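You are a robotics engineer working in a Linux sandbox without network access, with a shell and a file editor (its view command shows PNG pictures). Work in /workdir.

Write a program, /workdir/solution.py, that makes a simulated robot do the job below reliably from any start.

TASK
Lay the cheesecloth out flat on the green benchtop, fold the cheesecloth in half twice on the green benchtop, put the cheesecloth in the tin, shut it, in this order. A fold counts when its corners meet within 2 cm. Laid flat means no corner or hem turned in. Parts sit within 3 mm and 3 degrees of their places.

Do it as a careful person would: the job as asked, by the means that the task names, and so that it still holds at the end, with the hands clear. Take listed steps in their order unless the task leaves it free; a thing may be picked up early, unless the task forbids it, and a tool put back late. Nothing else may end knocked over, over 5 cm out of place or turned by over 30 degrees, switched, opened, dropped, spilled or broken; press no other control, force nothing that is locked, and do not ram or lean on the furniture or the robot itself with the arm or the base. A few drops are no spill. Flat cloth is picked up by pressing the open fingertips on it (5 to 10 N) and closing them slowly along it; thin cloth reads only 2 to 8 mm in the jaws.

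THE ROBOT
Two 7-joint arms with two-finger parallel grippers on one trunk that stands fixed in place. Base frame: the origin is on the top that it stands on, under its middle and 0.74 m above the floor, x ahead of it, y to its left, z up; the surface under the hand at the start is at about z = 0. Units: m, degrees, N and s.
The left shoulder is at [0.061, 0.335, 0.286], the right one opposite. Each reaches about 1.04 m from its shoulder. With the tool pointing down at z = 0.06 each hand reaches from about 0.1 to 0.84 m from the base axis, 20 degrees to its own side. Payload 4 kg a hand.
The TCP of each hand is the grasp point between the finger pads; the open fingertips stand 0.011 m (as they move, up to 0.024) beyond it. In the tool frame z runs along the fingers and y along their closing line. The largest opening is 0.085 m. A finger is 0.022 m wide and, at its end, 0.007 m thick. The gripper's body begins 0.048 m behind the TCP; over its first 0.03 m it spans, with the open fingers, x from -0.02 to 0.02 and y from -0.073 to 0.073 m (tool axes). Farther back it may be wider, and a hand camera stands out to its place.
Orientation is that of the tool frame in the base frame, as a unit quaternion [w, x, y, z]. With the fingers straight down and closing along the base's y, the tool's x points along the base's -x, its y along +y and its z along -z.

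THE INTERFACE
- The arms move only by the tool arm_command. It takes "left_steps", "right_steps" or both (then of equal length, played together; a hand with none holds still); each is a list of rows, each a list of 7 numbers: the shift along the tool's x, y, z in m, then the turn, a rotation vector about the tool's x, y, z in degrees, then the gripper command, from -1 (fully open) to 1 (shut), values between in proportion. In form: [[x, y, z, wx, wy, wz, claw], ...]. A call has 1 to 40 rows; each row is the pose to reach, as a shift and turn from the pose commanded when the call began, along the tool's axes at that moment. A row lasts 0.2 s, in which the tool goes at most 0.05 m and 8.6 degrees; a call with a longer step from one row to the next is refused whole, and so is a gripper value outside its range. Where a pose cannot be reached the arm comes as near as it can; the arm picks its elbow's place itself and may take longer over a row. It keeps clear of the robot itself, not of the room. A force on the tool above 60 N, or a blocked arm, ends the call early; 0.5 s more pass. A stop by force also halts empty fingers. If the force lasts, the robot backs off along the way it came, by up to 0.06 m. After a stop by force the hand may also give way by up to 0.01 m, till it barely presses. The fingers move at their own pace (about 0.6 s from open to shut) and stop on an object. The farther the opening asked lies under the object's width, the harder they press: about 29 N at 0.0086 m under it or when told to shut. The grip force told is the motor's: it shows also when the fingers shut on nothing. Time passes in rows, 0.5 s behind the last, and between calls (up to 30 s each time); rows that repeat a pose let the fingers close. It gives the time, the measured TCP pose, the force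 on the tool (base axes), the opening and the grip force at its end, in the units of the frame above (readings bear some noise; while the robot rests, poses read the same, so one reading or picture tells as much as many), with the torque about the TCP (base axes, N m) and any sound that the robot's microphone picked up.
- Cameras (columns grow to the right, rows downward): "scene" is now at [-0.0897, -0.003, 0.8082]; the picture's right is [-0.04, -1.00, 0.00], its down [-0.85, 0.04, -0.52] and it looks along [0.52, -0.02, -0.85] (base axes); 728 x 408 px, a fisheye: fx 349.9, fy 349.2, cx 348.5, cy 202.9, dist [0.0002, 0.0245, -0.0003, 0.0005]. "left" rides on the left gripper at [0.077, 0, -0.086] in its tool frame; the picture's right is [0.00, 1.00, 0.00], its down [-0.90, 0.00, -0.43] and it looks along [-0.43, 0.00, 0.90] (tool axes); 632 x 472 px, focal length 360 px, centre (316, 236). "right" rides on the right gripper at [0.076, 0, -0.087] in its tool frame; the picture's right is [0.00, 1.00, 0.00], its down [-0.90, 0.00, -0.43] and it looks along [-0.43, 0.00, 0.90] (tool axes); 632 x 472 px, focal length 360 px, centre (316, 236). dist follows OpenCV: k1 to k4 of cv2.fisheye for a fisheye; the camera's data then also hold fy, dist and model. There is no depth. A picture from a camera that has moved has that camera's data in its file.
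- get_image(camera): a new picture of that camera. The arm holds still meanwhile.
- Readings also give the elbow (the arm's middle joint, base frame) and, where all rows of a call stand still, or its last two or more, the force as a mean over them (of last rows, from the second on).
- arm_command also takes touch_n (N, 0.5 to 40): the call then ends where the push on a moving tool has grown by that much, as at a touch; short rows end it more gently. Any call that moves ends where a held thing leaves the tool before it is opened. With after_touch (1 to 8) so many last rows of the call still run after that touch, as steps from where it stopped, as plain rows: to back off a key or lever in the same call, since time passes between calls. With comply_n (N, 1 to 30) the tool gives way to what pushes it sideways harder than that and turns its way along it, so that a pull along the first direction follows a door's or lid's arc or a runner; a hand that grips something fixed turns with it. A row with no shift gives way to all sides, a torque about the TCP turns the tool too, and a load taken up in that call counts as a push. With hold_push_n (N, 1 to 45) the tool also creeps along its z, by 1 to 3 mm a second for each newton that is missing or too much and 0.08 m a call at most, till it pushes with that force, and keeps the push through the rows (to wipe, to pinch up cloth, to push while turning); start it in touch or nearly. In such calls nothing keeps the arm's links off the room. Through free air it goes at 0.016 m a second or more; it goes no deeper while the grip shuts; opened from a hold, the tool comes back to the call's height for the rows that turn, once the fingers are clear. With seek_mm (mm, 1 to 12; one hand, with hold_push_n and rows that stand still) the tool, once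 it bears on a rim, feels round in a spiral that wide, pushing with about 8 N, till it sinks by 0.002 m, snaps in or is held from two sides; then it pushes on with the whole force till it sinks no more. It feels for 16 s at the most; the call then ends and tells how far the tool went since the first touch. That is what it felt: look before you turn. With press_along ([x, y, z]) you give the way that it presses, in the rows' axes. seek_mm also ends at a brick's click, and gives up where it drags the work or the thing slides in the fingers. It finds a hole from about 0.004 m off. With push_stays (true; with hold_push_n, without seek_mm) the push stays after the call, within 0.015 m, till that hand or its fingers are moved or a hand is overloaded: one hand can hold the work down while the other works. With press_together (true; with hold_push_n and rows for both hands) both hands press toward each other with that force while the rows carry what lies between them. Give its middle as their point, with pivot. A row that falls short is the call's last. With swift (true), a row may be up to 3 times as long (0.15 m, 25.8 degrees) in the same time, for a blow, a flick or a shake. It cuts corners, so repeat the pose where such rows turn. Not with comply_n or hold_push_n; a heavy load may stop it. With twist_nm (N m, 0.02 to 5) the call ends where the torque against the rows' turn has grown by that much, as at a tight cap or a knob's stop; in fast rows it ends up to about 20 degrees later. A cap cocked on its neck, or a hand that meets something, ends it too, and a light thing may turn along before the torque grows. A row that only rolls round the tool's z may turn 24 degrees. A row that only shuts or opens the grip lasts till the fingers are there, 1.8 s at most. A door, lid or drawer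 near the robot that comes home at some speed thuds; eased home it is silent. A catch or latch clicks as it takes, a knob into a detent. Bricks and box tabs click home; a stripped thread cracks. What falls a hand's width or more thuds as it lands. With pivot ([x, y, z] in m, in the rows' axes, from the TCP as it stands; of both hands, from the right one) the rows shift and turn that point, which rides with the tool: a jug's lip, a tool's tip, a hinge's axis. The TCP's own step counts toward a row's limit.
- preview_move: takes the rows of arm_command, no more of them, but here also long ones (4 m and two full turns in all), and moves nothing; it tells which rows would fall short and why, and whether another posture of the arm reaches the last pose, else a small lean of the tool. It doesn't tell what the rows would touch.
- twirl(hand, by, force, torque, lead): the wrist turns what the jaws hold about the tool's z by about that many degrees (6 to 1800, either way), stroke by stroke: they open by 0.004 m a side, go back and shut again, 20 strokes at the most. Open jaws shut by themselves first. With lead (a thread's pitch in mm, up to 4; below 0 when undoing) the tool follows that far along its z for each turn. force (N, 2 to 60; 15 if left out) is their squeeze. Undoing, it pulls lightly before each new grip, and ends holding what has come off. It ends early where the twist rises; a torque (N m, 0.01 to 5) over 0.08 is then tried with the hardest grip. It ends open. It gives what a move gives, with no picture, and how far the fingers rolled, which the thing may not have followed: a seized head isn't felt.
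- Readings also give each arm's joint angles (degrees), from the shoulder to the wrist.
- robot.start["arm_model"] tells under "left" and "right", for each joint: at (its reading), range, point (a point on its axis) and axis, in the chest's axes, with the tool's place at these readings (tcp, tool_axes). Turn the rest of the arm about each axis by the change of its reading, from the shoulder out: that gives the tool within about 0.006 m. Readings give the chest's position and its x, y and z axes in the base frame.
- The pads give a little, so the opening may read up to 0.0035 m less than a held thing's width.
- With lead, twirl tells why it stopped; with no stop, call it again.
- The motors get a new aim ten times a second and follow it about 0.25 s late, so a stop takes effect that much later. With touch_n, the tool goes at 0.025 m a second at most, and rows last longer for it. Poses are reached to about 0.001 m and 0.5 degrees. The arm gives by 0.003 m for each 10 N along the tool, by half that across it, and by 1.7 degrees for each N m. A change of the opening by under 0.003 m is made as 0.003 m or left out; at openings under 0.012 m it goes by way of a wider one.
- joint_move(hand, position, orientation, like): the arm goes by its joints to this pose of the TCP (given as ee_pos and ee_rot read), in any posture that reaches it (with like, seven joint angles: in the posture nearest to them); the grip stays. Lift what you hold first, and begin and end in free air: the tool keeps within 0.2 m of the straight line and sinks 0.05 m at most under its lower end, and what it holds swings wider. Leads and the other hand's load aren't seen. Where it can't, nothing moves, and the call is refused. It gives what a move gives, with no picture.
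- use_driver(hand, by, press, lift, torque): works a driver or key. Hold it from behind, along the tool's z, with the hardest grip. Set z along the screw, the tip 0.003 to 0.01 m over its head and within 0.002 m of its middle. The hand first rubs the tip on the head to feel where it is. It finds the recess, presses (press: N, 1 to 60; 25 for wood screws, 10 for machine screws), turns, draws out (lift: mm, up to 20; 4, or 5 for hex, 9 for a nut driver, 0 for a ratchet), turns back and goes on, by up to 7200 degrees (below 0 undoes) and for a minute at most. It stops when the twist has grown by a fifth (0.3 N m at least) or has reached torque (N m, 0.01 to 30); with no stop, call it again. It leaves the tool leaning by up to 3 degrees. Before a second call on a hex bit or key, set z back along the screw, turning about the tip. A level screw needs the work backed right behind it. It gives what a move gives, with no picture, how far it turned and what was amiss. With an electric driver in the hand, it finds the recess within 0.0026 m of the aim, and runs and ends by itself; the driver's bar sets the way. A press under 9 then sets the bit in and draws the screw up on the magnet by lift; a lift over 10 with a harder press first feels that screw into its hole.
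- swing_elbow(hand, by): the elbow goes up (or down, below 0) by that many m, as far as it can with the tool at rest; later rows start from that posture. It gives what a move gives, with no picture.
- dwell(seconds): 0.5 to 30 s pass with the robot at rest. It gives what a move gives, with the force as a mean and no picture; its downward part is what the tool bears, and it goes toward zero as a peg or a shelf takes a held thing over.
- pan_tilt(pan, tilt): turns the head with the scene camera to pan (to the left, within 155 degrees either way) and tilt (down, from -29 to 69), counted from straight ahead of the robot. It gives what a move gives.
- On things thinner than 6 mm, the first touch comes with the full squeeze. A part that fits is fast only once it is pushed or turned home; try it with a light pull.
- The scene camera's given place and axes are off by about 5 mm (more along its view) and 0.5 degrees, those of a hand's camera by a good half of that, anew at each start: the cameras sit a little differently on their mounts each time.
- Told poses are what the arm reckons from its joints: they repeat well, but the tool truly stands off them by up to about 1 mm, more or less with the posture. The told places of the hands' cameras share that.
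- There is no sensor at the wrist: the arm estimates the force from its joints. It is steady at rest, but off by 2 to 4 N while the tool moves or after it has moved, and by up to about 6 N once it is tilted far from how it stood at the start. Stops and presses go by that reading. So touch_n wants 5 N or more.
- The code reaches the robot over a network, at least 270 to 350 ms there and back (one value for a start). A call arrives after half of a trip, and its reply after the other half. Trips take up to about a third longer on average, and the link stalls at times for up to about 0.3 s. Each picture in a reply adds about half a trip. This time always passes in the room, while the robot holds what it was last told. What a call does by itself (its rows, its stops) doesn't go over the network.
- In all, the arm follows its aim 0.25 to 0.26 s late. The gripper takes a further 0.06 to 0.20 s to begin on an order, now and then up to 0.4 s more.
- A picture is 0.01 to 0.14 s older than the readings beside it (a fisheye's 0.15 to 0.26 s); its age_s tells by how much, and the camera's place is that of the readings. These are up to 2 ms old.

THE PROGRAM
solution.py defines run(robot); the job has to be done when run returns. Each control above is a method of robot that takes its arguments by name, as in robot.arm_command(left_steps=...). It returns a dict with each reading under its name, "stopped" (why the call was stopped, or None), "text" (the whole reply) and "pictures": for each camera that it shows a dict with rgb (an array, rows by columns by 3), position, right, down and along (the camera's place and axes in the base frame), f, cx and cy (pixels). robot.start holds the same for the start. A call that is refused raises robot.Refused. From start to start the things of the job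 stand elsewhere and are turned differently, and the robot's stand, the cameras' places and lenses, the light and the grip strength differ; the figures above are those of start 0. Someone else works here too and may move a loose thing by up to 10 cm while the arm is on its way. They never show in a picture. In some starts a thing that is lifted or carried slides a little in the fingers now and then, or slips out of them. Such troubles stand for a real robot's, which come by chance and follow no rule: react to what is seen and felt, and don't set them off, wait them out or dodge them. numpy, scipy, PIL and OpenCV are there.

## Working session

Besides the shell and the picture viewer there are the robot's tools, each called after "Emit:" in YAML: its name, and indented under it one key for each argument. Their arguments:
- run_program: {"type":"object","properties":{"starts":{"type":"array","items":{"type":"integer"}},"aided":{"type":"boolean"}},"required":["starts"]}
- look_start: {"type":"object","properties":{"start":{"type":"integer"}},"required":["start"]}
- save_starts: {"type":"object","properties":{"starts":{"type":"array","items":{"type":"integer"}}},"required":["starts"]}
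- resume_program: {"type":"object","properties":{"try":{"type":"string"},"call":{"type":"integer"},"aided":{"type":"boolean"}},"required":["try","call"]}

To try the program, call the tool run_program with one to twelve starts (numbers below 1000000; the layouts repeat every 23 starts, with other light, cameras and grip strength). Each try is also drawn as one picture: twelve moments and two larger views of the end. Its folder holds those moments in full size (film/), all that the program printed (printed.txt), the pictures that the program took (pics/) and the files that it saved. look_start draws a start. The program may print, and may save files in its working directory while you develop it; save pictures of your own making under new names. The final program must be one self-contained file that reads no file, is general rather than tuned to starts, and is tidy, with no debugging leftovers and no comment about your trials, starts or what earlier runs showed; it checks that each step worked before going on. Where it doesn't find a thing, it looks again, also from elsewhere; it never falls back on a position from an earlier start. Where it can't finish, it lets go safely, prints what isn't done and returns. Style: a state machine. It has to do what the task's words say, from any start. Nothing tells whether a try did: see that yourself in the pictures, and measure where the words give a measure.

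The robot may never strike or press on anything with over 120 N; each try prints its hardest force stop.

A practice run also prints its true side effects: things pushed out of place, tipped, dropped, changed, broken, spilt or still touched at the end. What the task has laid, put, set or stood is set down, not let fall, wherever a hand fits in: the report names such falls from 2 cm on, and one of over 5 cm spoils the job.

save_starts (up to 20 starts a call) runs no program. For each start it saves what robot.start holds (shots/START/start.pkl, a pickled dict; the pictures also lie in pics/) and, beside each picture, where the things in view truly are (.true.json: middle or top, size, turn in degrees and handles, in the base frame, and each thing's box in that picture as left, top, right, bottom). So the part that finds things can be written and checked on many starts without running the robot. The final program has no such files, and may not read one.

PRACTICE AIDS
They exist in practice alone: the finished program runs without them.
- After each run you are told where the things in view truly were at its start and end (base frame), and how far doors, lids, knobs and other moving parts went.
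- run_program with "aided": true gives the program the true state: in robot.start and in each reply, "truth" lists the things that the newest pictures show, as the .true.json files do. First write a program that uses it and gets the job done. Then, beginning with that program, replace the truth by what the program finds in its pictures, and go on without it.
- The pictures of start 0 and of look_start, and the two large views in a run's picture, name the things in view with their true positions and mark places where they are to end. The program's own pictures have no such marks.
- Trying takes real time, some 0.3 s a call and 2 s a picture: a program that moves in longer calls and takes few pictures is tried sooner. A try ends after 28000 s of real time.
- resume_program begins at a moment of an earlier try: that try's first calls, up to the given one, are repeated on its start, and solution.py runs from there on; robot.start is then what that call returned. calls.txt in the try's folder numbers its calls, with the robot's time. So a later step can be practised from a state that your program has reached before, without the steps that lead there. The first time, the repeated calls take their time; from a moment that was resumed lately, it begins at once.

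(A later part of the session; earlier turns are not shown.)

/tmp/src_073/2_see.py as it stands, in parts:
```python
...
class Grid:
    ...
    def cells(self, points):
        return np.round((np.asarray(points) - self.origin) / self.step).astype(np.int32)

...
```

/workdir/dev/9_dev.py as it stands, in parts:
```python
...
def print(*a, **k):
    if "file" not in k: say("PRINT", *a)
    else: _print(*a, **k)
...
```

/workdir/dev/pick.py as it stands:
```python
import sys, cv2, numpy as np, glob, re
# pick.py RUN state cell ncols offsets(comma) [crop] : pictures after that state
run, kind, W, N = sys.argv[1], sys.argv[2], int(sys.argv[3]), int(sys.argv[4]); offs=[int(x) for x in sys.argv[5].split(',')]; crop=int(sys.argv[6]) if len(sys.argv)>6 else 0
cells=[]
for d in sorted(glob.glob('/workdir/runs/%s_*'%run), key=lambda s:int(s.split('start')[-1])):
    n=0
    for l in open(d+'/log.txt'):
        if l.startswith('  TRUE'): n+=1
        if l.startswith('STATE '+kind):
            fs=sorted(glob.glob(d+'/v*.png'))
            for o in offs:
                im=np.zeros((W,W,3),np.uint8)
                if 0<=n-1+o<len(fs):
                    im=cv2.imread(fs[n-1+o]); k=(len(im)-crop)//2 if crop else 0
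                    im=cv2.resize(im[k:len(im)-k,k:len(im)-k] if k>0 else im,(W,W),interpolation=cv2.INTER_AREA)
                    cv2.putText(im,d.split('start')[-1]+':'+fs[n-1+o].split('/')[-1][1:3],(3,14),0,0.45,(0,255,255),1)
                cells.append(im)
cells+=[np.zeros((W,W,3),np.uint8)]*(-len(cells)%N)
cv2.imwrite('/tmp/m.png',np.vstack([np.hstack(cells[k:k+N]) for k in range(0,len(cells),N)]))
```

Emit:
run_program:
  starts: [0,1,2,4,5,7,9,11,12,14,17,20]
  aided: true

```text
start 0: the program ran to its end; ended at 643 s after 252 calls; force stops 0; side effects: none; picture: runs/074_start0/film.png
truly, at the start (base frame, m): cheesecloth middle [0.363, -0.005, 0.021], its own corners [[0.33, -0.099, 0.001], [0.294, 0.02, 0.001], [0.263, 0.051, 0.03], [0.48, -0.039, 0.001]], 25% lying open; green benchtop top [0.28, -0.05, 0.0], turned -90.0 degrees; cloth tin top [0.351, 0.32, 0.004], turned 64.0 degrees; tin middle [0.351, 0.32, 0.023], turned 64.0 degrees; blue tin lid middle [0.354, -0.369, 0.022], turned -25.0 degrees
truly, at the end (base frame, m): cheesecloth middle [0.297, -0.09, 0.003], its own corners [[0.253, 0.102, 0.008], [0.241, 0.094, 0.008], [0.186, -0.25, 0.001], [0.184, -0.237, 0.001]], 51% lying open; green benchtop top [0.28, -0.05, 0.0], turned -90.0 degrees; cloth tin top [0.351, 0.32, 0.004], turned 64.0 degrees; tin middle [0.351, 0.32, 0.023], turned 64.0 degrees; blue tin lid middle [0.362, -0.471, 0.022], turned 1.0 degrees

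start 1: the program ran to its end; ended at 672 s after 249 calls; force stops 0; side effects: none; picture: runs/074_start1/film.png
truly, at the start (base frame, m): cheesecloth middle [0.416, -0.023, 0.02], its own corners [[0.339, -0.086, 0.001], [0.355, 0.043, 0.001], [0.379, 0.076, 0.038], [0.511, -0.107, 0.001]], 27% lying open; green benchtop top [0.28, -0.05, 0.0], turned -90.0 degrees; cloth tin top [0.3, 0.342, 0.004], turned -75.0 degrees; tin middle [0.3, 0.342, 0.023], turned -75.0 degrees; blue tin lid middle [0.43, -0.336, 0.022], turned 11.0 degrees
truly, at the end (base frame, m): cheesecloth middle [0.333, 0.267, 0.013], its own corners [[0.295, 0.095, 0.001], [0.31, 0.113, 0.013], [0.208, 0.374, 0.01], [0.207, 0.406, 0.005]], 46% lying open; green benchtop top [0.28, -0.05, 0.0], turned -90.0 degrees; cloth tin top [0.3, 0.342, 0.004], turned -75.0 degrees; tin middle [0.3, 0.342, 0.023], turned -75.0 degrees; blue tin lid middle [0.43, -0.45, 0.022], turned 4.0 degrees

start 2: the program ran to its end; ended at 696 s after 262 calls; force stops 0; side effects: none; picture: runs/074_start2/film.png
truly, at the start (base frame, m): cheesecloth middle [0.336, 0.224, 0.02], its own corners [[0.254, 0.161, 0.001], [0.264, 0.288, 0.001], [0.283, 0.318, 0.037], [0.417, 0.129, 0.001]], 28% lying open; green benchtop top [0.18, 0.25, 0.0], turned -90.0 degrees; cloth tin top [0.262, 0.541, 0.004], turned -98.0 degrees; tin middle [0.262, 0.541, 0.023], turned -98.0 degrees; blue tin lid middle [0.224, -0.03, 0.022], turned 95.0 degrees
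truly, at the end (base frame, m): cheesecloth middle [0.202, -0.106, 0.006], its own corners [[0.133, -0.224, 0.003], [0.099, 0.043, 0.001], [0.145, -0.228, 0.005], [0.131, -0.216, 0.013]], 34% lying open; green benchtop top [0.18, 0.25, 0.0], turned -90.0 degrees; tin middle [0.262, 0.541, 0.023], turned -98.0 degrees; blue tin lid middle [-0.038, 0.628, 0.022], turned 90.0 degrees

start 4: the program ran to its end; ended at 645 s after 253 calls; force stops 0; side effects: none; picture: runs/074_start4/film.png
truly, at the start (base frame, m): cheesecloth middle [0.474, -0.049, 0.021], its own corners [[0.415, -0.137, 0.001], [0.412, -0.01, 0.001], [0.412, 0.079, 0.007], [0.553, -0.136, 0.002]], 29% lying open; green benchtop top [0.28, -0.05, 0.0], turned -90.0 degrees; cloth tin top [0.433, 0.358, 0.004], turned 179.0 degrees; tin middle [0.433, 0.358, 0.023], turned 179.0 degrees; blue tin lid middle [0.324, -0.34, 0.022], turned 112.0 degrees
truly, at the end (base frame, m): cheesecloth middle [0.378, 0.35, 0.03], its own corners [[0.333, 0.292, 0.038], [0.344, 0.308, 0.034], [0.345, 0.325, 0.006], [0.493, 0.298, 0.017]], 16% lying open; green benchtop top [0.28, -0.05, 0.0], turned -90.0 degrees; cloth tin top [0.433, 0.358, 0.004], turned 179.0 degrees; tin middle [0.433, 0.358, 0.023], turned 179.0 degrees; blue tin lid middle [0.295, -0.41, 0.022], turned 109.0 degrees

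start 5: the program ran to its end; ended at 655 s after 252 calls; force stops 0; side effects: none; picture: runs/074_start5/film.png
truly, at the start (base frame, m): cheesecloth middle [0.413, 0.042, 0.019], its own corners [[0.349, -0.036, 0.001], [0.357, 0.082, 0.001], [0.363, 0.103, 0.026], [0.517, -0.047, 0.001]], 27% lying open; green benchtop top [0.23, 0.0, 0.0], turned -90.0 degrees; cloth tin top [0.345, 0.309, 0.004], turned 10.0 degrees; tin middle [0.345, 0.309, 0.023], turned 10.0 degrees; blue tin lid middle [0.323, -0.327, 0.022], turned 78.0 degrees
truly, at the end (base frame, m): cheesecloth middle [0.371, -0.055, 0.002], its own corners [[0.205, 0.131, 0.008], [0.203, -0.209, 0.014], [0.539, -0.236, 0.001], [0.551, 0.104, 0.011]], 98% lying open; green benchtop top [0.23, 0.0, 0.0], turned -90.0 degrees; cloth tin top [0.345, 0.309, 0.004], turned 10.0 degrees; tin middle [0.345, 0.309, 0.023], turned 10.0 degrees; blue tin lid middle [0.32, -0.455, 0.022], turned 91.0 degrees

start 7: the program ran to its end; ended at 674 s after 244 calls; force stops 0; side effects: none; picture: runs/074_start7/film.png
truly, at the start (base frame, m): cheesecloth middle [0.356, -0.048, 0.021], its own corners [[0.264, -0.091, 0.001], [0.32, 0.015, 0.002], [0.35, 0.002, 0.007], [0.423, -0.158, 0.003]], 27% lying open; green benchtop top [0.18, -0.05, 0.0], turned -90.0 degrees; cloth tin top [0.307, 0.31, 0.004], turned 176.0 degrees; tin middle [0.307, 0.31, 0.023], turned 176.0 degrees; blue tin lid middle [0.326, -0.388, 0.022], turned -131.0 degrees
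truly, at the end (base frame, m): cheesecloth middle [0.336, -0.01, 0.002], its own corners [[0.497, -0.206, 0.001], [0.152, -0.171, 0.001], [0.178, 0.184, 0.001], [0.516, 0.127, 0.001]], 97% lying open; green benchtop top [0.18, -0.05, 0.0], turned -90.0 degrees; cloth tin top [0.316, 0.331, 0.004], turned 171.0 degrees; tin middle [0.316, 0.331, 0.023], turned 171.0 degrees; blue tin lid middle [0.338, -0.433, 0.022], turned -90.0 degrees

start 9: the program ran to its end; ended at 655 s after 255 calls; force stops 0; side effects: none; picture: runs/074_start9/film.png
truly, at the start (base frame, m): cheesecloth middle [0.466, -0.089, 0.02], its own corners [[0.385, -0.145, 0.001], [0.417, -0.026, 0.001], [0.441, 0.015, 0.042], [0.51, -0.183, 0.001]], 24% lying open; green benchtop top [0.28, -0.05, 0.0], turned -90.0 degrees; cloth tin top [0.42, 0.331, 0.004], turned 64.0 degrees; tin middle [0.42, 0.331, 0.023], turned 64.0 degrees; blue tin lid middle [0.35, -0.44, 0.022], turned -51.0 degrees
truly, at the end (base frame, m): cheesecloth middle [0.448, -0.075, 0.002], its own corners [[0.617, -0.25, 0.014], [0.609, 0.083, 0.006], [0.295, 0.103, 0.001], [0.292, -0.221, 0.02]], 91% lying open; green benchtop top [0.28, -0.05, 0.0], turned -90.0 degrees; cloth tin top [0.42, 0.331, 0.004], turned 64.0 degrees; tin middle [0.42, 0.331, 0.023], turned 64.0 degrees; blue tin lid middle [0.365, -0.513, 0.022], turned -50.0 degrees

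start 11: the program ran to its end; ended at 596 s after 216 calls; force stops 0; side effects: none; picture: runs/074_start11/film.png
truly, at the start (base frame, m): cheesecloth middle [0.429, 0.009, 0.021], its own corners [[0.347, -0.05, 0.001], [0.359, 0.076, 0.001], [0.39, 0.068, 0.042], [0.477, -0.09, 0.001]], 24% lying open; green benchtop top [0.28, -0.05, 0.0], turned -90.0 degrees; cloth tin top [0.39, 0.426, 0.004], turned 6.0 degrees; tin middle [0.39, 0.426, 0.023], turned 6.0 degrees; blue tin lid middle [0.314, -0.289, 0.022], turned -175.0 degrees
truly, at the end (base frame, m): cheesecloth middle [0.284, -0.172, 0.016], its own corners [[0.227, -0.184, 0.003], [0.223, -0.187, 0.001], [0.223, -0.093, 0.002], [0.176, -0.169, 0.01]], 19% lying open; green benchtop top [0.28, -0.05, 0.0], turned -90.0 degrees; cloth tin top [0.39, 0.426, 0.004], turned 6.0 degrees; tin middle [0.39, 0.426, 0.023], turned 6.0 degrees; blue tin lid middle [0.327, -0.355, 0.022], turned 179.0 degrees

start 12: the program ran to its end; ended at 581 s after 211 calls; force stops 0; side effects: none; picture: runs/074_start12/film.png
truly, at the start (base frame, m): cheesecloth middle [0.428, -0.002, 0.019], its own corners [[0.353, -0.074, 0.001], [0.378, 0.052, 0.001], [0.392, 0.059, 0.016], [0.515, -0.099, 0.002]], 28% lying open; green benchtop top [0.28, -0.05, 0.0], turned -90.0 degrees; cloth tin top [0.293, 0.372, 0.004], turned -154.0 degrees; tin middle [0.293, 0.372, 0.023], turned -154.0 degrees; blue tin lid middle [0.354, -0.362, 0.022], turned -16.0 degrees
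truly, at the end (base frame, m): cheesecloth middle [0.542, -0.084, 0.013], its own corners [[0.483, -0.081, 0.001], [0.519, -0.255, 0.015], [0.443, -0.088, 0.009], [0.576, 0.068, 0.012]], 26% lying open; green benchtop top [0.28, -0.05, 0.0], turned -90.0 degrees; cloth tin top [0.293, 0.372, 0.004], turned -154.0 degrees; tin middle [0.293, 0.372, 0.023], turned -154.0 degrees; blue tin lid middle [0.347, -0.424, 0.022], turned 1.0 degrees

start 14: the program ran to its end; ended at 598 s after 219 calls; force stops 0; side effects: none; picture: runs/074_start14/film.png
truly, at the start (base frame, m): cheesecloth middle [0.439, -0.047, 0.022], its own corners [[0.401, -0.141, 0.001], [0.366, -0.021, 0.001], [0.364, 0.051, 0.039], [0.506, -0.102, 0.002]], 25% lying open; green benchtop top [0.28, -0.05, 0.0], turned -90.0 degrees; cloth tin top [0.33, 0.34, 0.004], turned 163.0 degrees; tin middle [0.33, 0.34, 0.023], turned 163.0 degrees; blue tin lid middle [0.358, -0.46, 0.022], turned -29.0 degrees
truly, at the end (base frame, m): cheesecloth middle [0.489, -0.072, 0.005], its own corners [[0.432, -0.311, 0.005], [0.556, -0.123, 0.001], [0.563, 0.154, 0.003], [0.3, 0.0, 0.001]], 71% lying open; green benchtop top [0.28, -0.05, 0.0], turned -90.0 degrees; cloth tin top [0.33, 0.34, 0.004], turned 163.0 degrees; tin middle [0.33, 0.34, 0.023], turned 163.0 degrees; blue tin lid middle [0.358, -0.46, 0.022], turned -29.0 degrees

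start 17: the program ran to its end; ended at 635 s after 249 calls; force stops 0; side effects: none; picture: runs/074_start17/film.png
truly, at the start (base frame, m): cheesecloth middle [0.475, 0.004, 0.021], its own corners [[0.417, -0.078, 0.001], [0.409, 0.041, 0.001], [0.44, 0.112, 0.049], [0.567, -0.079, 0.001]], 28% lying open; green benchtop top [0.28, -0.05, 0.0], turned -90.0 degrees; cloth tin top [0.368, 0.315, 0.004], turned -106.0 degrees; tin middle [0.368, 0.315, 0.023], turned -106.0 degrees; blue tin lid middle [0.429, -0.434, 0.022], turned 63.0 degrees
truly, at the end (base frame, m): cheesecloth middle [0.41, -0.074, 0.002], its own corners [[0.578, 0.096, 0.013], [0.58, -0.249, 0.008], [0.236, -0.244, 0.002], [0.236, 0.105, 0.004]], 96% lying open; green benchtop top [0.28, -0.05, 0.0], turned -90.0 degrees; cloth tin top [0.368, 0.315, 0.004], turned -106.0 degrees; tin middle [0.368, 0.315, 0.023], turned -106.0 degrees; blue tin lid middle [0.372, -0.463, 0.022], turned 90.0 degrees

start 20: the program ran to its end; ended at 606 s after 230 calls; force stops 0; side effects: none; picture: runs/074_start20/film.png
truly, at the start (base frame, m): cheesecloth middle [0.378, -0.06, 0.019], its own corners [[0.314, -0.133, 0.001], [0.323, -0.014, 0.001], [0.33, -0.003, 0.013], [0.453, -0.162, 0.001]], 26% lying open; green benchtop top [0.28, -0.05, 0.0], turned -90.0 degrees; cloth tin top [0.365, 0.315, 0.004], turned -86.0 degrees; tin middle [0.365, 0.315, 0.023], turned -86.0 degrees; blue tin lid middle [0.378, -0.471, 0.022], turned 28.0 degrees
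truly, at the end (base frame, m): cheesecloth middle [0.431, -0.012, 0.009], its own corners [[0.516, 0.085, 0.031], [0.379, -0.179, 0.009], [0.29, -0.104, 0.018], [0.536, 0.095, 0.016]], 38% lying open; green benchtop top [0.28, -0.05, 0.0], turned -90.0 degrees; cloth tin top [0.387, 0.286, 0.004], turned -83.0 degrees; tin middle [0.387, 0.286, 0.023], turned -83.0 degrees; blue tin lid middle [0.378, -0.471, 0.022], turned 28.0 degrees
```

```bash
cd /workdir; python3 dev/tr.py 074 | sed 's/<make_room[^>]*>//g' | cut -c1-260
```

```text
0: [25%] s [97%] {B} 
    F1 o2.4,1.9 [p14,22 c0] {hi} F2 o3.6 [K33/27 c2060] unfold [44%] s [78%] s [96%] {C} 
    F1 <fold_once: empty> [96% c45] {A} 
    F1 o1.9,1.7 [p3,28 c0] {lo3} F2 o2.9 [K81/70 c4143] brush [K33/20 c1797] unfold [p51,21] s [p72,83] s [84%] s [97%] {B} 
    F1 o2.4,1.9 t=642.5 END p14,13
1: [27%] s [87%] s <spread: slip> [31%] s [70%] s <spread: slip> [45%] s <spread: empty> [47%] s [91%] s [51%] s [72%] s <spread: slip> [42%] s [96%] {C} 
    F1 o2.1,2.1 [p27,10 c8] {hi3} F2 o4.4 [K25/23 c2301] brush [K26/23 c0] {Cf} stow o3.2 h:p26,30 r:p26,32 t=671.8 END p26,32
2: [28%] s [44%] s <spread: slip> [37%] s [54%] s [97%] s [96%] s [96%] s [85%] s [97%] iron [98% c0] iron [91% c523] s [99%] {A} 
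    F1 <fold_once: empty> [98% c0] {B} 
    F1 o2.0,2.0 [p15,2 c659] {lo3} F2 o11.7 [34% c2157] unfold <unfold: empty> t=695.9 END 34%
4:  [28%] s [76%] s [96%] iron [96% c0] {A} 
    F1 o1.5,1.9 [p8,4 c13] {hi3} F2 o3.1 [25% c2423] unfold [32%] s [28%] s [53%] s [95%] iron [97% c0] iron [96% c0] s [98%] iron [98% c0] {B} 
    F1 o1.9,1.5 [p3,14 c13] {lo} F2 o4.3 [K17/12 c177] {Df} stow o9.9 h:15% r:16% t=645.2 END 16%
5: [27%] s [49%] s [98%] {C} 
    F1 o6.4,2.0 <fold_once: slip> [50% c3711] {lo3} F2 o2.4 [36% c1955] unfold <unfold: empty> [36%] s [66%] s [97%] {A} 
    F1 o2.0,1.6 [p10,3 c15] {hi3} F2 o4.0 [K38/35 c1653] unfold [47%] s [76%] s [95%] iron [96% c18] iron [96% c48] s [87%] s t=654.6 END 98%
7: [27%] s [48%] s [68%] s [97%] iron [98% c0] {B} 
    F1 o1.9,1.9 [p6,7 c0] {lo3} F2 o3.2 [K27/27 c1832] unfold [41%] s [64%] s [95%] iron [96% c56] iron [97% c30] {C} 
    F1 o1.9,1.9 [p10,2 c0] {hi3} F2 o3.6 [K36/36 c1989] unfold [p13,20] s [34%] s [55%] s [97%] t=673.7 END 97%
9:  [24%] s [87%] s <spread: slip> [34%] s [99%] {A} 
    F1 o2.3,2.3 [p8,18 c0] {lo} F2 o5.9 [K22/17 c852] brush [K21/17 c885] brush <brush: the right hand fell short of its pose> [K20/16 c898] unfold [55%] s [100%] iron [100% c150] iron [100% c150] s <spread: slip> [41%] s [65%] s [91%] s [88%] s t=654.9 END 91
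11: [24%] s [87%] s [97%] {C} 
    F1 o2.0,2.0 [p8,8 c327] {hi} F2 o4.5 [K19/16 c409] {K} stow o2.7 h:p31,35 r:p31,22 tin [p31,22 c2006] take_out [p93,28 c1495] s [48%] s [65%] s [95%] {A} 
    F1 o1.5,1.5 [p5,5 c81] {lo3} F2 o3.5 [K68/67 c2866] brush [K22/15 c1901] brush [K19/12 c1442] unfold <unfold: slip> t=596.2 END K94/94
12: [28%] s [82%] s [99%] {C} 
    F1 o2.1,2.1 [p8,4 c76] {lo} F2 o6.8 [K19/15 c25] {Df} stow o3.6 h:17% r:20% tin [20% c2450] take_out [21% c1111] s [35%] s [60%] s [44%] s [51%] s <spread: slip> [38%] s t=580.5 END 26%
14: [25%] s [78%] s [94%] {A} 
    F1 o1.6,1.6 [p12,8 c7] {hi} F2 o2.9 [32% c1502] unfold [41%] s [56%] s [88%] s [97%] {B} 
    F1 o2.4,1.6 [p16,9 c0] s [51%] s [59%] s t=597.9 END 71%
17:  [28%] s [88%] s [95%] {B} 
    F1 o1.6,1.6 [p3,6 c0] {lo} F2 o4.0 [K22/22 c682] iron [p55,5 c1500] unfold <unfold: empty> [p55,5] s [p24,46] s [p14,20] s [59%] s [70%] s [79%] s [77%] s t=634.9 END 96%
20: [26%] s [76%] s [99%] {B} 
    F1 o2.1,2.3 [p5,2 c55] {hi3} F2 o4.4 [K17/12 c0] {Dn} stow o3.7 h:K37/27 r:K25/24 tin [K25/24 c0] take_out [K41/41 c690] s [p20,26] s [p57,11] s [33%] s [91%] s [97%] {C} 
    F1 o2.1,2.1 [p3,13 c0] {lo} F2 o2.8 [K37/37 c230] unfold t=605.5 END 38%
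```

```bash
cd /workdir; python3 dev/fd.py 074 | sed 's/074_//' | cut -c1-230; python3 dev/pick.py 074 fold_again 260 5 1 300
```

```text
0 once -178 B r l0 o2.4 slid(4,-3) [was -30,15 z10 held -17,-22 z26 -> 3,-9 z12] | l l0 o1.9 slid(-4,3) [was -25,16 z1 held -16,-1 z11 -> 22,0 z1]
0 again 90 hi l l0 o3.6 slid(10,0) [was -31,64 z1 held -40,-35 z25 -> 0,-16 z21] [was -22,68 z12 held -38,-22 z43 -> 11,-3 z7]
0 once 178 A r l0 o1.9 slid(6,1) [was -23,21 z4 held -24,-8 z15 -> 5,7 z28] | l l0 o1.7 slid(3,0) [was -21,18 z16 held -13,4 z26 -> 0,2 z9]
0 again 87 lo3 l l0 o2.9 slid(16,0) [was -18,42 z1 held -46,-52 z41 -> -59,-35 z44] [was -25,47 z28 held 16,-31 z13 -> 4,-20 z7]
0 once 179 B r l0 o2.4 slid(28,-2) [was -28,14 z6 held -13,-22 z25 -> -4,-18 z15] | l l0 o1.9 slid(5,5) [was -20,20 z10 held -13,25 z22 -> -8,19 z14]
1 once 177 C r l0 o2.1 slid(6,0) [was -11,6 z1 held -14,-13 z18 -> -20,-13 z15] | l l0 o2.1 slid(-1,3) [was -27,18 z8 held -14,-3 z23 -> 0,-4 z10]
1 again -95 hi3 l l0 o4.4 slid(24,-4) [was -34,56 z1 held -29,-4 z24 -> 1,3 z25] [was -29,55 z10 held -19,-5 z39 -> 8,5 z14]
2 once -176 B r l0 o2.0 slid(26,-6) [was -23,16 z2 held -19,-6 z18 -> -2,-12 z10] | l l0 o2.0 slid(8,7) [was -21,19 z12 held -8,6 z25 -> -1,-1 z7]
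2 again -91 lo3 r l0 o11.7 slid(2,-2) [was -31,57 z6 held -257,35 z1 -> -260,37 z1] [was -30,55 z7 held -20,-19 z61 -> 9,-8 z9]
4 once -178 A r l0 o1.5 slid(12,4) [was -23,19 z12 held -11,-1 z32 -> -8,0 z6] | l l0 o1.9 slid(0,0) [was -22,22 z12 held -18,3 z21 -> -4,1 z2]
4 again -91 hi3 l l0 o3.1 slid(1,-1) [was -27,59 z1 held -74,-49 z46 -> -84,-63 z38] [was -30,55 z2 held -19,3 z24 -> 20,0 z4]
4 once 179 B r l0 o1.9 slid(4,-3) [was -26,15 z2 held -11,-14 z16 -> -2,-12 z18] | l l0 o1.5 slid(0,7) [was -14,20 z16 held -9,6 z22 -> 2,-1 z8]
4 again -92 lo l l0 o4.3 slid(10,1) [was -30,75 z6 held -32,-12 z33 -> 4,-8 z17] [was -29,78 z8 held -30,-3 z32 -> 10,0 z17]
5 again -86 lo3 l l0 o2.4 slid(56,0) [was -26,52 z1 held -296,49 z22 -> -318,58 z22] [was -35,-17 z16 held 0,-10 z37 -> -16,-20 z48]
5 once 180 A r l0 o2.0 slid(0,0) [was -23,12 z9 held -10,-17 z25 -> 0,-6 z10] | l l0 o1.6 slid(5,0) [was -15,18 z15 held -11,2 z21 -> -1,1 z3]
5 again -89 hi3 l l0 o4.0 slid(2,0) [was -27,56 z1 held -19,-10 z28 -> 19,-5 z28] [was -28,54 z3 held -20,-6 z37 -> 33,-5 z16]
7 once 180 B r l0 o1.9 slid(-8,1) [was -19,15 z13 held -15,-14 z36 -> 3,5 z1] | l l0 o1.9 slid(24,6) [was -21,17 z11 held -9,3 z26 -> 5,-5 z9]
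7 again -85 lo3 r l0 o3.2 slid(26,-10) [was -28,56 z9 held -4,-11 z41 -> 20,-7 z6] [was -32,50 z10 held -34,-43 z35 -> -6,-6 z7]
7 once 178 C r l0 o1.9 slid(-1,1) [was -18,20 z14 held -13,3 z31 -> 8,5 z1] | l l0 o1.9 slid(11,5) [was -18,24 z13 held -8,4 z33 -> -1,0 z10]
7 again 91 hi3 l l0 o3.6 slid(-2,1) [was -26,51 z1 held -2,-36 z25 -> -1,-34 z8] [was -30,60 z1 held -1,-16 z25 -> 14,-20 z8]
9 once 178 A r l0 o2.3 slid(5,-1) [was -27,19 z11 held -10,-13 z36 -> 7,0 z1] | l l0 o2.3 slid(3,2) [was -26,19 z4 held -13,0 z13 -> 15,-4 z9]
9 again -92 lo l l0 o5.9 slid(2,1) [was -33,61 z1 held -41,-14 z25 -> 5,-9 z17] [was -29,77 z9 held -34,2 z37 -> 10,7 z15]
11 once -180 C r l0 o2.0 slid(8,-2) [was -21,18 z12 held -12,-4 z24 -> -5,0 z8] | l l0 o2.0 slid(0,1) [was -22,23 z13 held -19,-6 z28 -> -6,1 z6]
11 again -92 hi r l0 o4.5 slid(1,1) [was -27,79 z1 held -50,-4 z13 -> 2,1 z18] [was -29,74 z6 held -34,-3 z32 -> 15,-1 z4]
11 once -180 A r l0 o1.5 slid(-1,3) [was -20,17 z12 held -19,-1 z21 -> -3,-3 z3] | l l0 o1.5 slid(5,0) [was -20,23 z13 held -14,-1 z32 -> -4,3 z2]
11 again -89 lo3 r l0 o3.5 slid(37,-4) [was -25,57 z1 held -39,-9 z11 -> -64,-2 z13] [was -28,53 z2 held -39,-32 z14 -> -14,-14 z32]
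12 once -180 C r l0 o2.1 slid(3,-2) [was -20,19 z12 held -18,-1 z31 -> -6,5 z3] | l l0 o2.1 slid(-3,1) [was -20,21 z12 held -19,-1 z23 -> 0,-4 z3]
12 again -91 lo l l0 o6.8 slid(4,0) [was -32,79 z1 held -52,-8 z13 -> 2,4 z20] [was -28,78 z3 held -32,-1 z35 -> 13,2 z4]
14 once -179 A r l0 o1.6 slid(12,0) [was -20,16 z12 held -10,-5 z34 -> -7,2 z14] | l l0 o1.6 slid(1,2) [was -26,20 z6 held -9,6 z25 -> 5,5 z5]
14 again 88 hi l l0 o2.9 slid(8,2) [was -28,77 z5 held -185,23 z7 -> -191,21 z7] [was -30,68 z14 held -46,-30 z34 -> 6,-15 z21]
14 once -91 B r l-6 o2.4 slid(16,4) [was -23,16 z11 held -17,-2 z22 -> 13,-8 z1] | l l0 o1.6 slid(-6,0) [was -23,16 z8 held -17,-12 z23 -> 8,-3 z4]
17 once -179 B r l0 o1.6 slid(11,1) [was -22,18 z12 held -13,-8 z34 -> -1,0 z5] | l l0 o1.6 slid(-1,5) [was -24,21 z12 held -9,7 z21 -> 5,1 z6]
17 again 88 lo l l0 o4.0 slid(0,2) [was -30,76 z2 held -63,-20 z23 -> 16,-6 z12] [was -30,74 z5 held -42,-9 z25 -> 21,0 z6]
20 once -178 B r l0 o2.1 slid(5,-2) [was -8,8 z11 held -17,-12 z22 -> -3,-3 z3] | l l0 o2.3 slid(7,-1) [was -20,24 z7 held -18,-1 z22 -> -1,-1 z3]
20 again 92 hi3 l l0 o4.4 slid(4,0) [was -28,60 z1 held -44,-21 z28 -> 9,-7 z13] [was -25,56 z3 held -41,-18 z34 -> 9,-5 z13]
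20 once -178 C r l0 o2.1 slid(6,1) [was -23,9 z8 held -17,-13 z16 -> -7,-11 z11] | l l0 o2.1 slid(40,6) [was -17,20 z14 held -4,7 z22 -> -2,-1 z11]
20 again -85 lo l l0 o2.8 slid(30,2) [was -29,76 z11 held 10,-4 z15 -> -20,-5 z10] [was -31,79 z12 held -1,-2 z13 -> -32,-1 z9]
```

View /tmp/m.png

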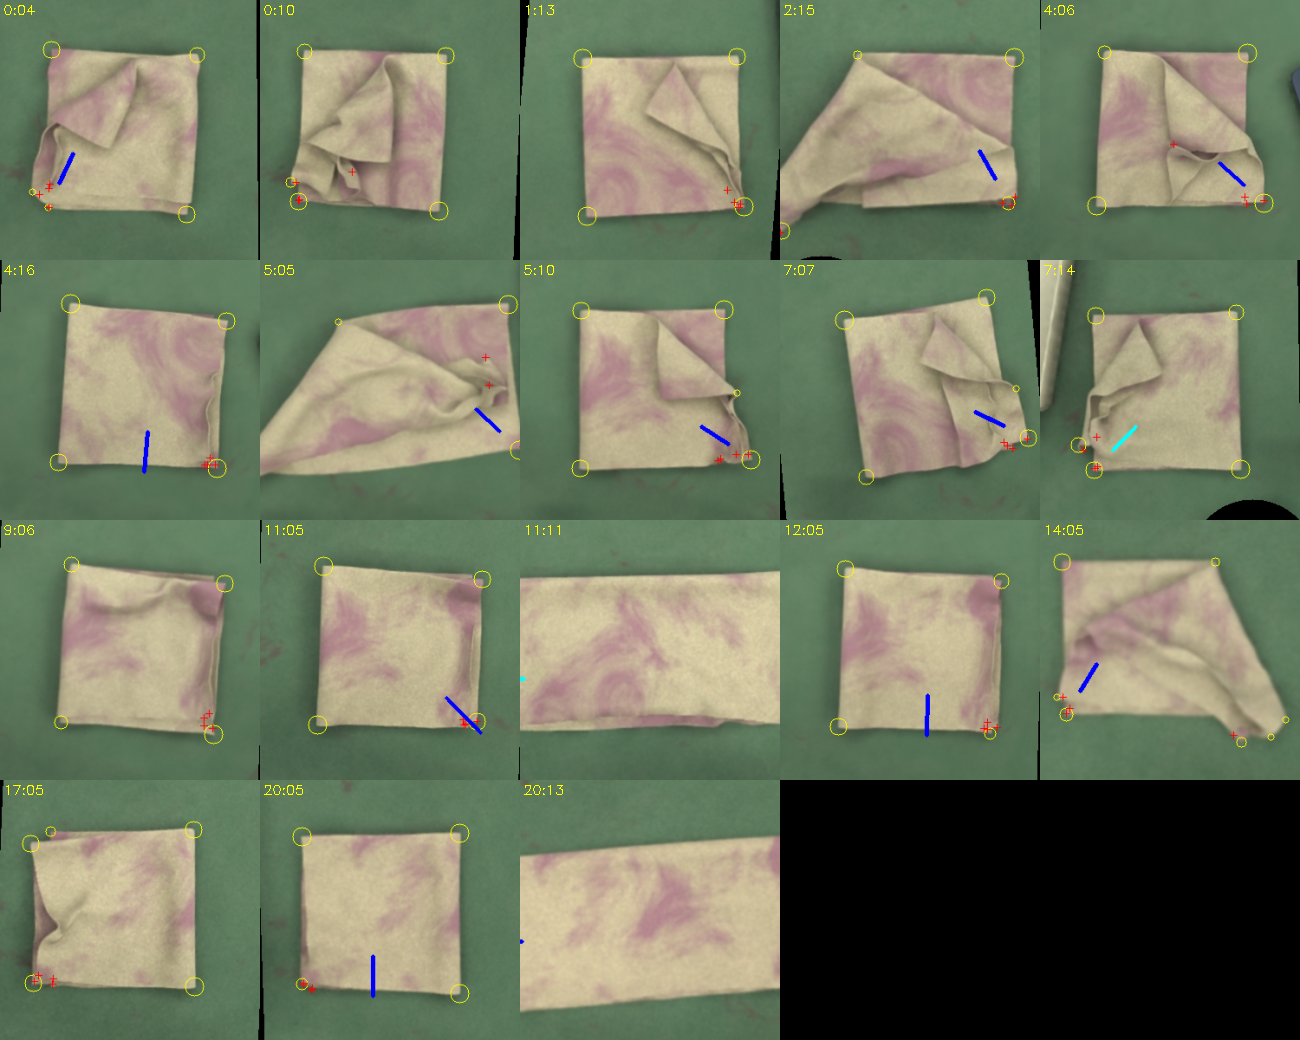

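```bash
cd /workdir; cat > dev/lab.py <<'E'
import sys,glob,re,json,numpy as np,cv2
run=sys.argv[1]; vs=sys.argv[2].split(','); cells=[]
for v in vs:
  for d in sorted(glob.glob('/workdir/runs/%s_*'%run)):
    for l in open(d+'/log.txt'):
        m=re.match(r'  LAB (\d+) (\w+) (\w+) lean (\d+) o ([\d.]+) ([\d.]+) green ([\d.]+) valid [\d.]+ pic (\d+) (.*)',l)
        if m and m.group(1)==v and m.group(2)!='long':
            f=glob.glob(d+'/pics/%03d_*.png'%int(m.group(8)))[0]; im=cv2.imread(f)[150:420,150:480].copy()
            z=sorted(int(1000*c[2]) for c in json.loads(m.group(9))['own_corners'])
            cv2.putText(im,'V%s %s o%s %s'%(v,m.group(2),m.group(6),z),(3,14),0,0.5,(0,0,255),1); cells.append(im)
N=4; cells=cells[:16]; cells+=[0*cells[0]]*(-len(cells)%N)
cv2.imwrite('/tmp/m.png',np.vstack([np.hstack(cells[k:k+N]) for k in range(0,len(cells),N)]))
E
python3 dev/lab.py 073 3,0,4
```

```text
Traceback (most recent call last):
  File "/workdir/dev/lab.py", line 8, in <module>
    f=glob.glob(d+'/pics/%03d_*.png'%int(m.group(8)))[0]; im=cv2.imread(f)[150:420,150:480].copy()
      ~~~~~~~~~~~~~~~~~~~~~~~~~~~~~~~~~~~~~~~~~~~~~~~^^^
IndexError: list index out of range
```

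View /tmp/m.png

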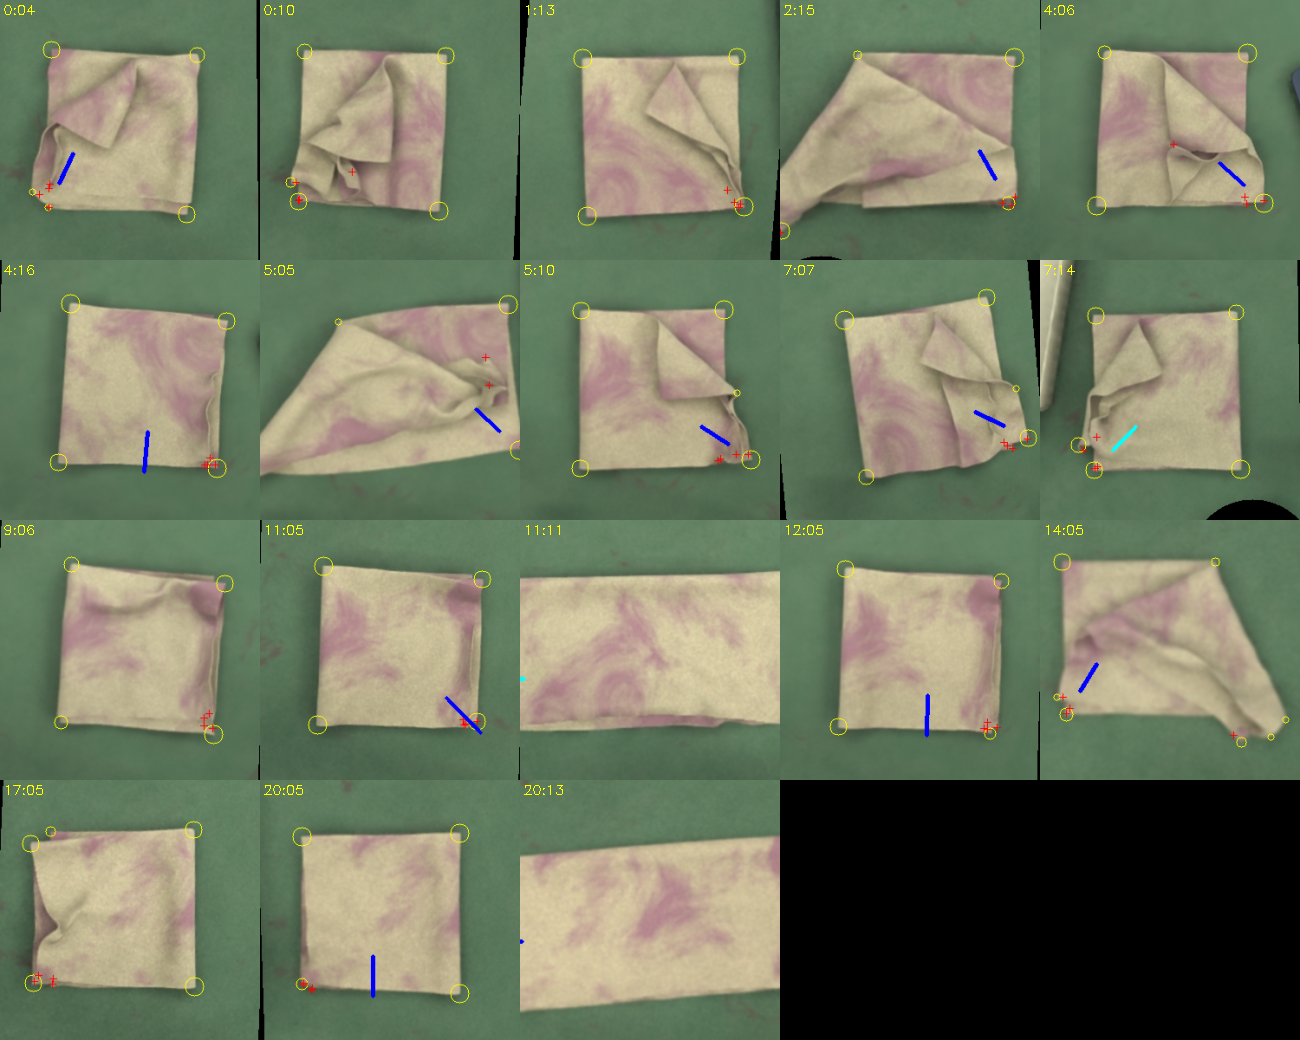

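```bash
cd /workdir; cat > dev/pics.py <<'E'
import glob,re
def picmap(d):
    """call number -> picture file"""
    calls=[int(m.group(1)) for l in open(d+'/log.txt') for m in [re.match(r'    #(\d+) get_image',l)] if m]
    fs=[f for f in sorted(glob.glob(d+'/pics/*.png')) if not f.split('/')[-1].startswith('000')]
    return dict(zip(calls,fs)) if len(calls)==len(fs) else print('mismatch',d,len(calls),len(fs)) or {}
E
sed -i "s#f=glob.glob(d+'/pics/%03d_\*.png'%int(m.group(8)))\[0\]#f=picmap(d)[int(m.group(8))]#; 1a from pics import picmap" dev/lab.py; python3 dev/lab.py 073 3,0,4 && echo ok
```

```text
ok
```

View /tmp/m.png

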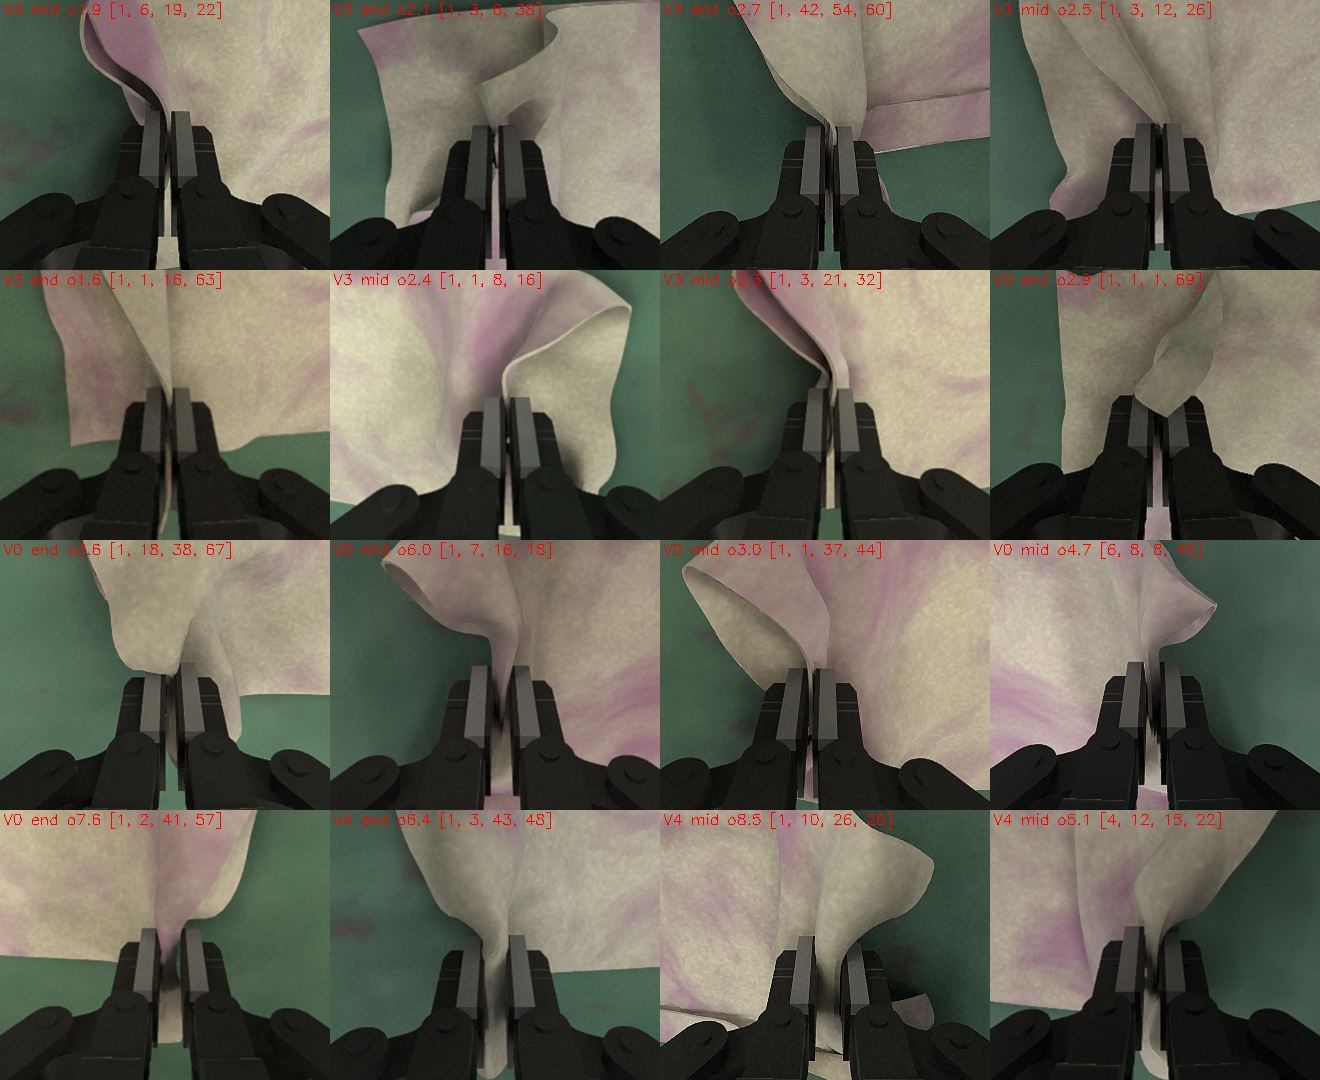

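```bash
cd /workdir; python3 - <<'E'
import cv2,glob,numpy as np
fs=sorted(glob.glob('runs/074_*/v*_tin.png')); ims=[]
for f in fs:
    im=cv2.resize(cv2.imread(f),(330,330)); cv2.putText(im,f.split('/')[1],(3,14),0,0.5,(0,255,255),1); ims.append(im)
f=sorted(glob.glob('runs/074_start4/film/*'))[-1]; im=cv2.imread(f); ims.append(cv2.resize(im,(int(330*im.shape[1]/im.shape[0]),330)))
cv2.imwrite('/tmp/m.png',np.hstack(ims)); print(fs)
E
grep -A14 "STATE stow" runs/074_start12/log.txt | cut -c1-200
```

```text
['runs/074_start11/v06_tin.png', 'runs/074_start12/v06_tin.png', 'runs/074_start20/v06_tin.png']
STATE stow t=240.3 real=414
  PINCH [('left', [0.251, -0.152], -2, -272, [-1.0, 0.0], 0.0, False)]
    #93 t=243.6 rows=9   ('l', [0.226, -0.15, 0.153], [0.0, -1.0, -0.0], 0.046, [56, 38, -25]) ('r', [0.404, -0.491, 0.244], [0.0, 2.0, 1.0], 0.0851, [-53, 17, -35])
    #94 t=244.8 rows=2   ('l', [0.227, -0.152, 0.089], [-0.0, -0.0, -0.0], 0.046, [57, 43, -23]) ('r', [0.405, -0.49, 0.244], [-1.0, 2.0, 1.0], 0.0851, [-52, 17, -35])
    #95 t=248.1 rows=2 {'touch_n': 14}  ('l', [0.227, -0.152, 0.03], [0.0, -1.0, -0.0], 0.046, [59, 48, -21])
    #96 t=249.7 rows=4 {'hold_push_n': 7}  ('l', [0.228, -0.152, 0.024], [1.0, 0.0, 6.0], 0.0467, [60, 49, -20])
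    #97 t=251.5 rows=5 {'hold_push_n': 7}  ('l', [0.248, -0.154, 0.028], [-2.0, 0.0, 8.0], 0.0051, [61, 48, -17])
    #98 t=252.6 rows=1   ('l', [0.248, -0.152, 0.044], [0.0, -0.0, -1.0], 0.0036, [61, 46, -18])
  OPENING 3.6
    #99 t=261.4 rows=40   ('l', [0.216, 0.319, 0.264], [0.0, -1.0, 0.0], 0.0036, [-11, -1, -14])
    #100 t=262.8 rows=3   ('l', [0.216, 0.32, 0.263], [0.0, -0.0, -0.0], 0.0036, [-11, -1, -14])
    #101 t=267.9 rows=21   ('l', [0.331, 0.379, 0.037], [-1.0, -1.0, 1.0], 0.0036, [-19, 30, -11])
  HELD {"own_corners": [[0.252, 0.275, 0.005], [0.339, 0.314, 0.044], [0.333, 0.308, 0.048], [0.312, 0.374, 0.034]], "lies_open": 0.17, "top_z": 0.083}
    #102 t=270.5 rows=8   ('l', [0.348, 0.388, 0.094], [1.0, -1.0, -1.0], 0.0304, [-29, 22, -22])
  RELEASED {"own_corners": [[0.254, 0.276, 0.005], [0.389, 0.329, 0.019], [0.383, 0.305, 0.011], [0.309, 0.38, 0.015]], "lies_open": 0.2, "top_z": 0.068}
```

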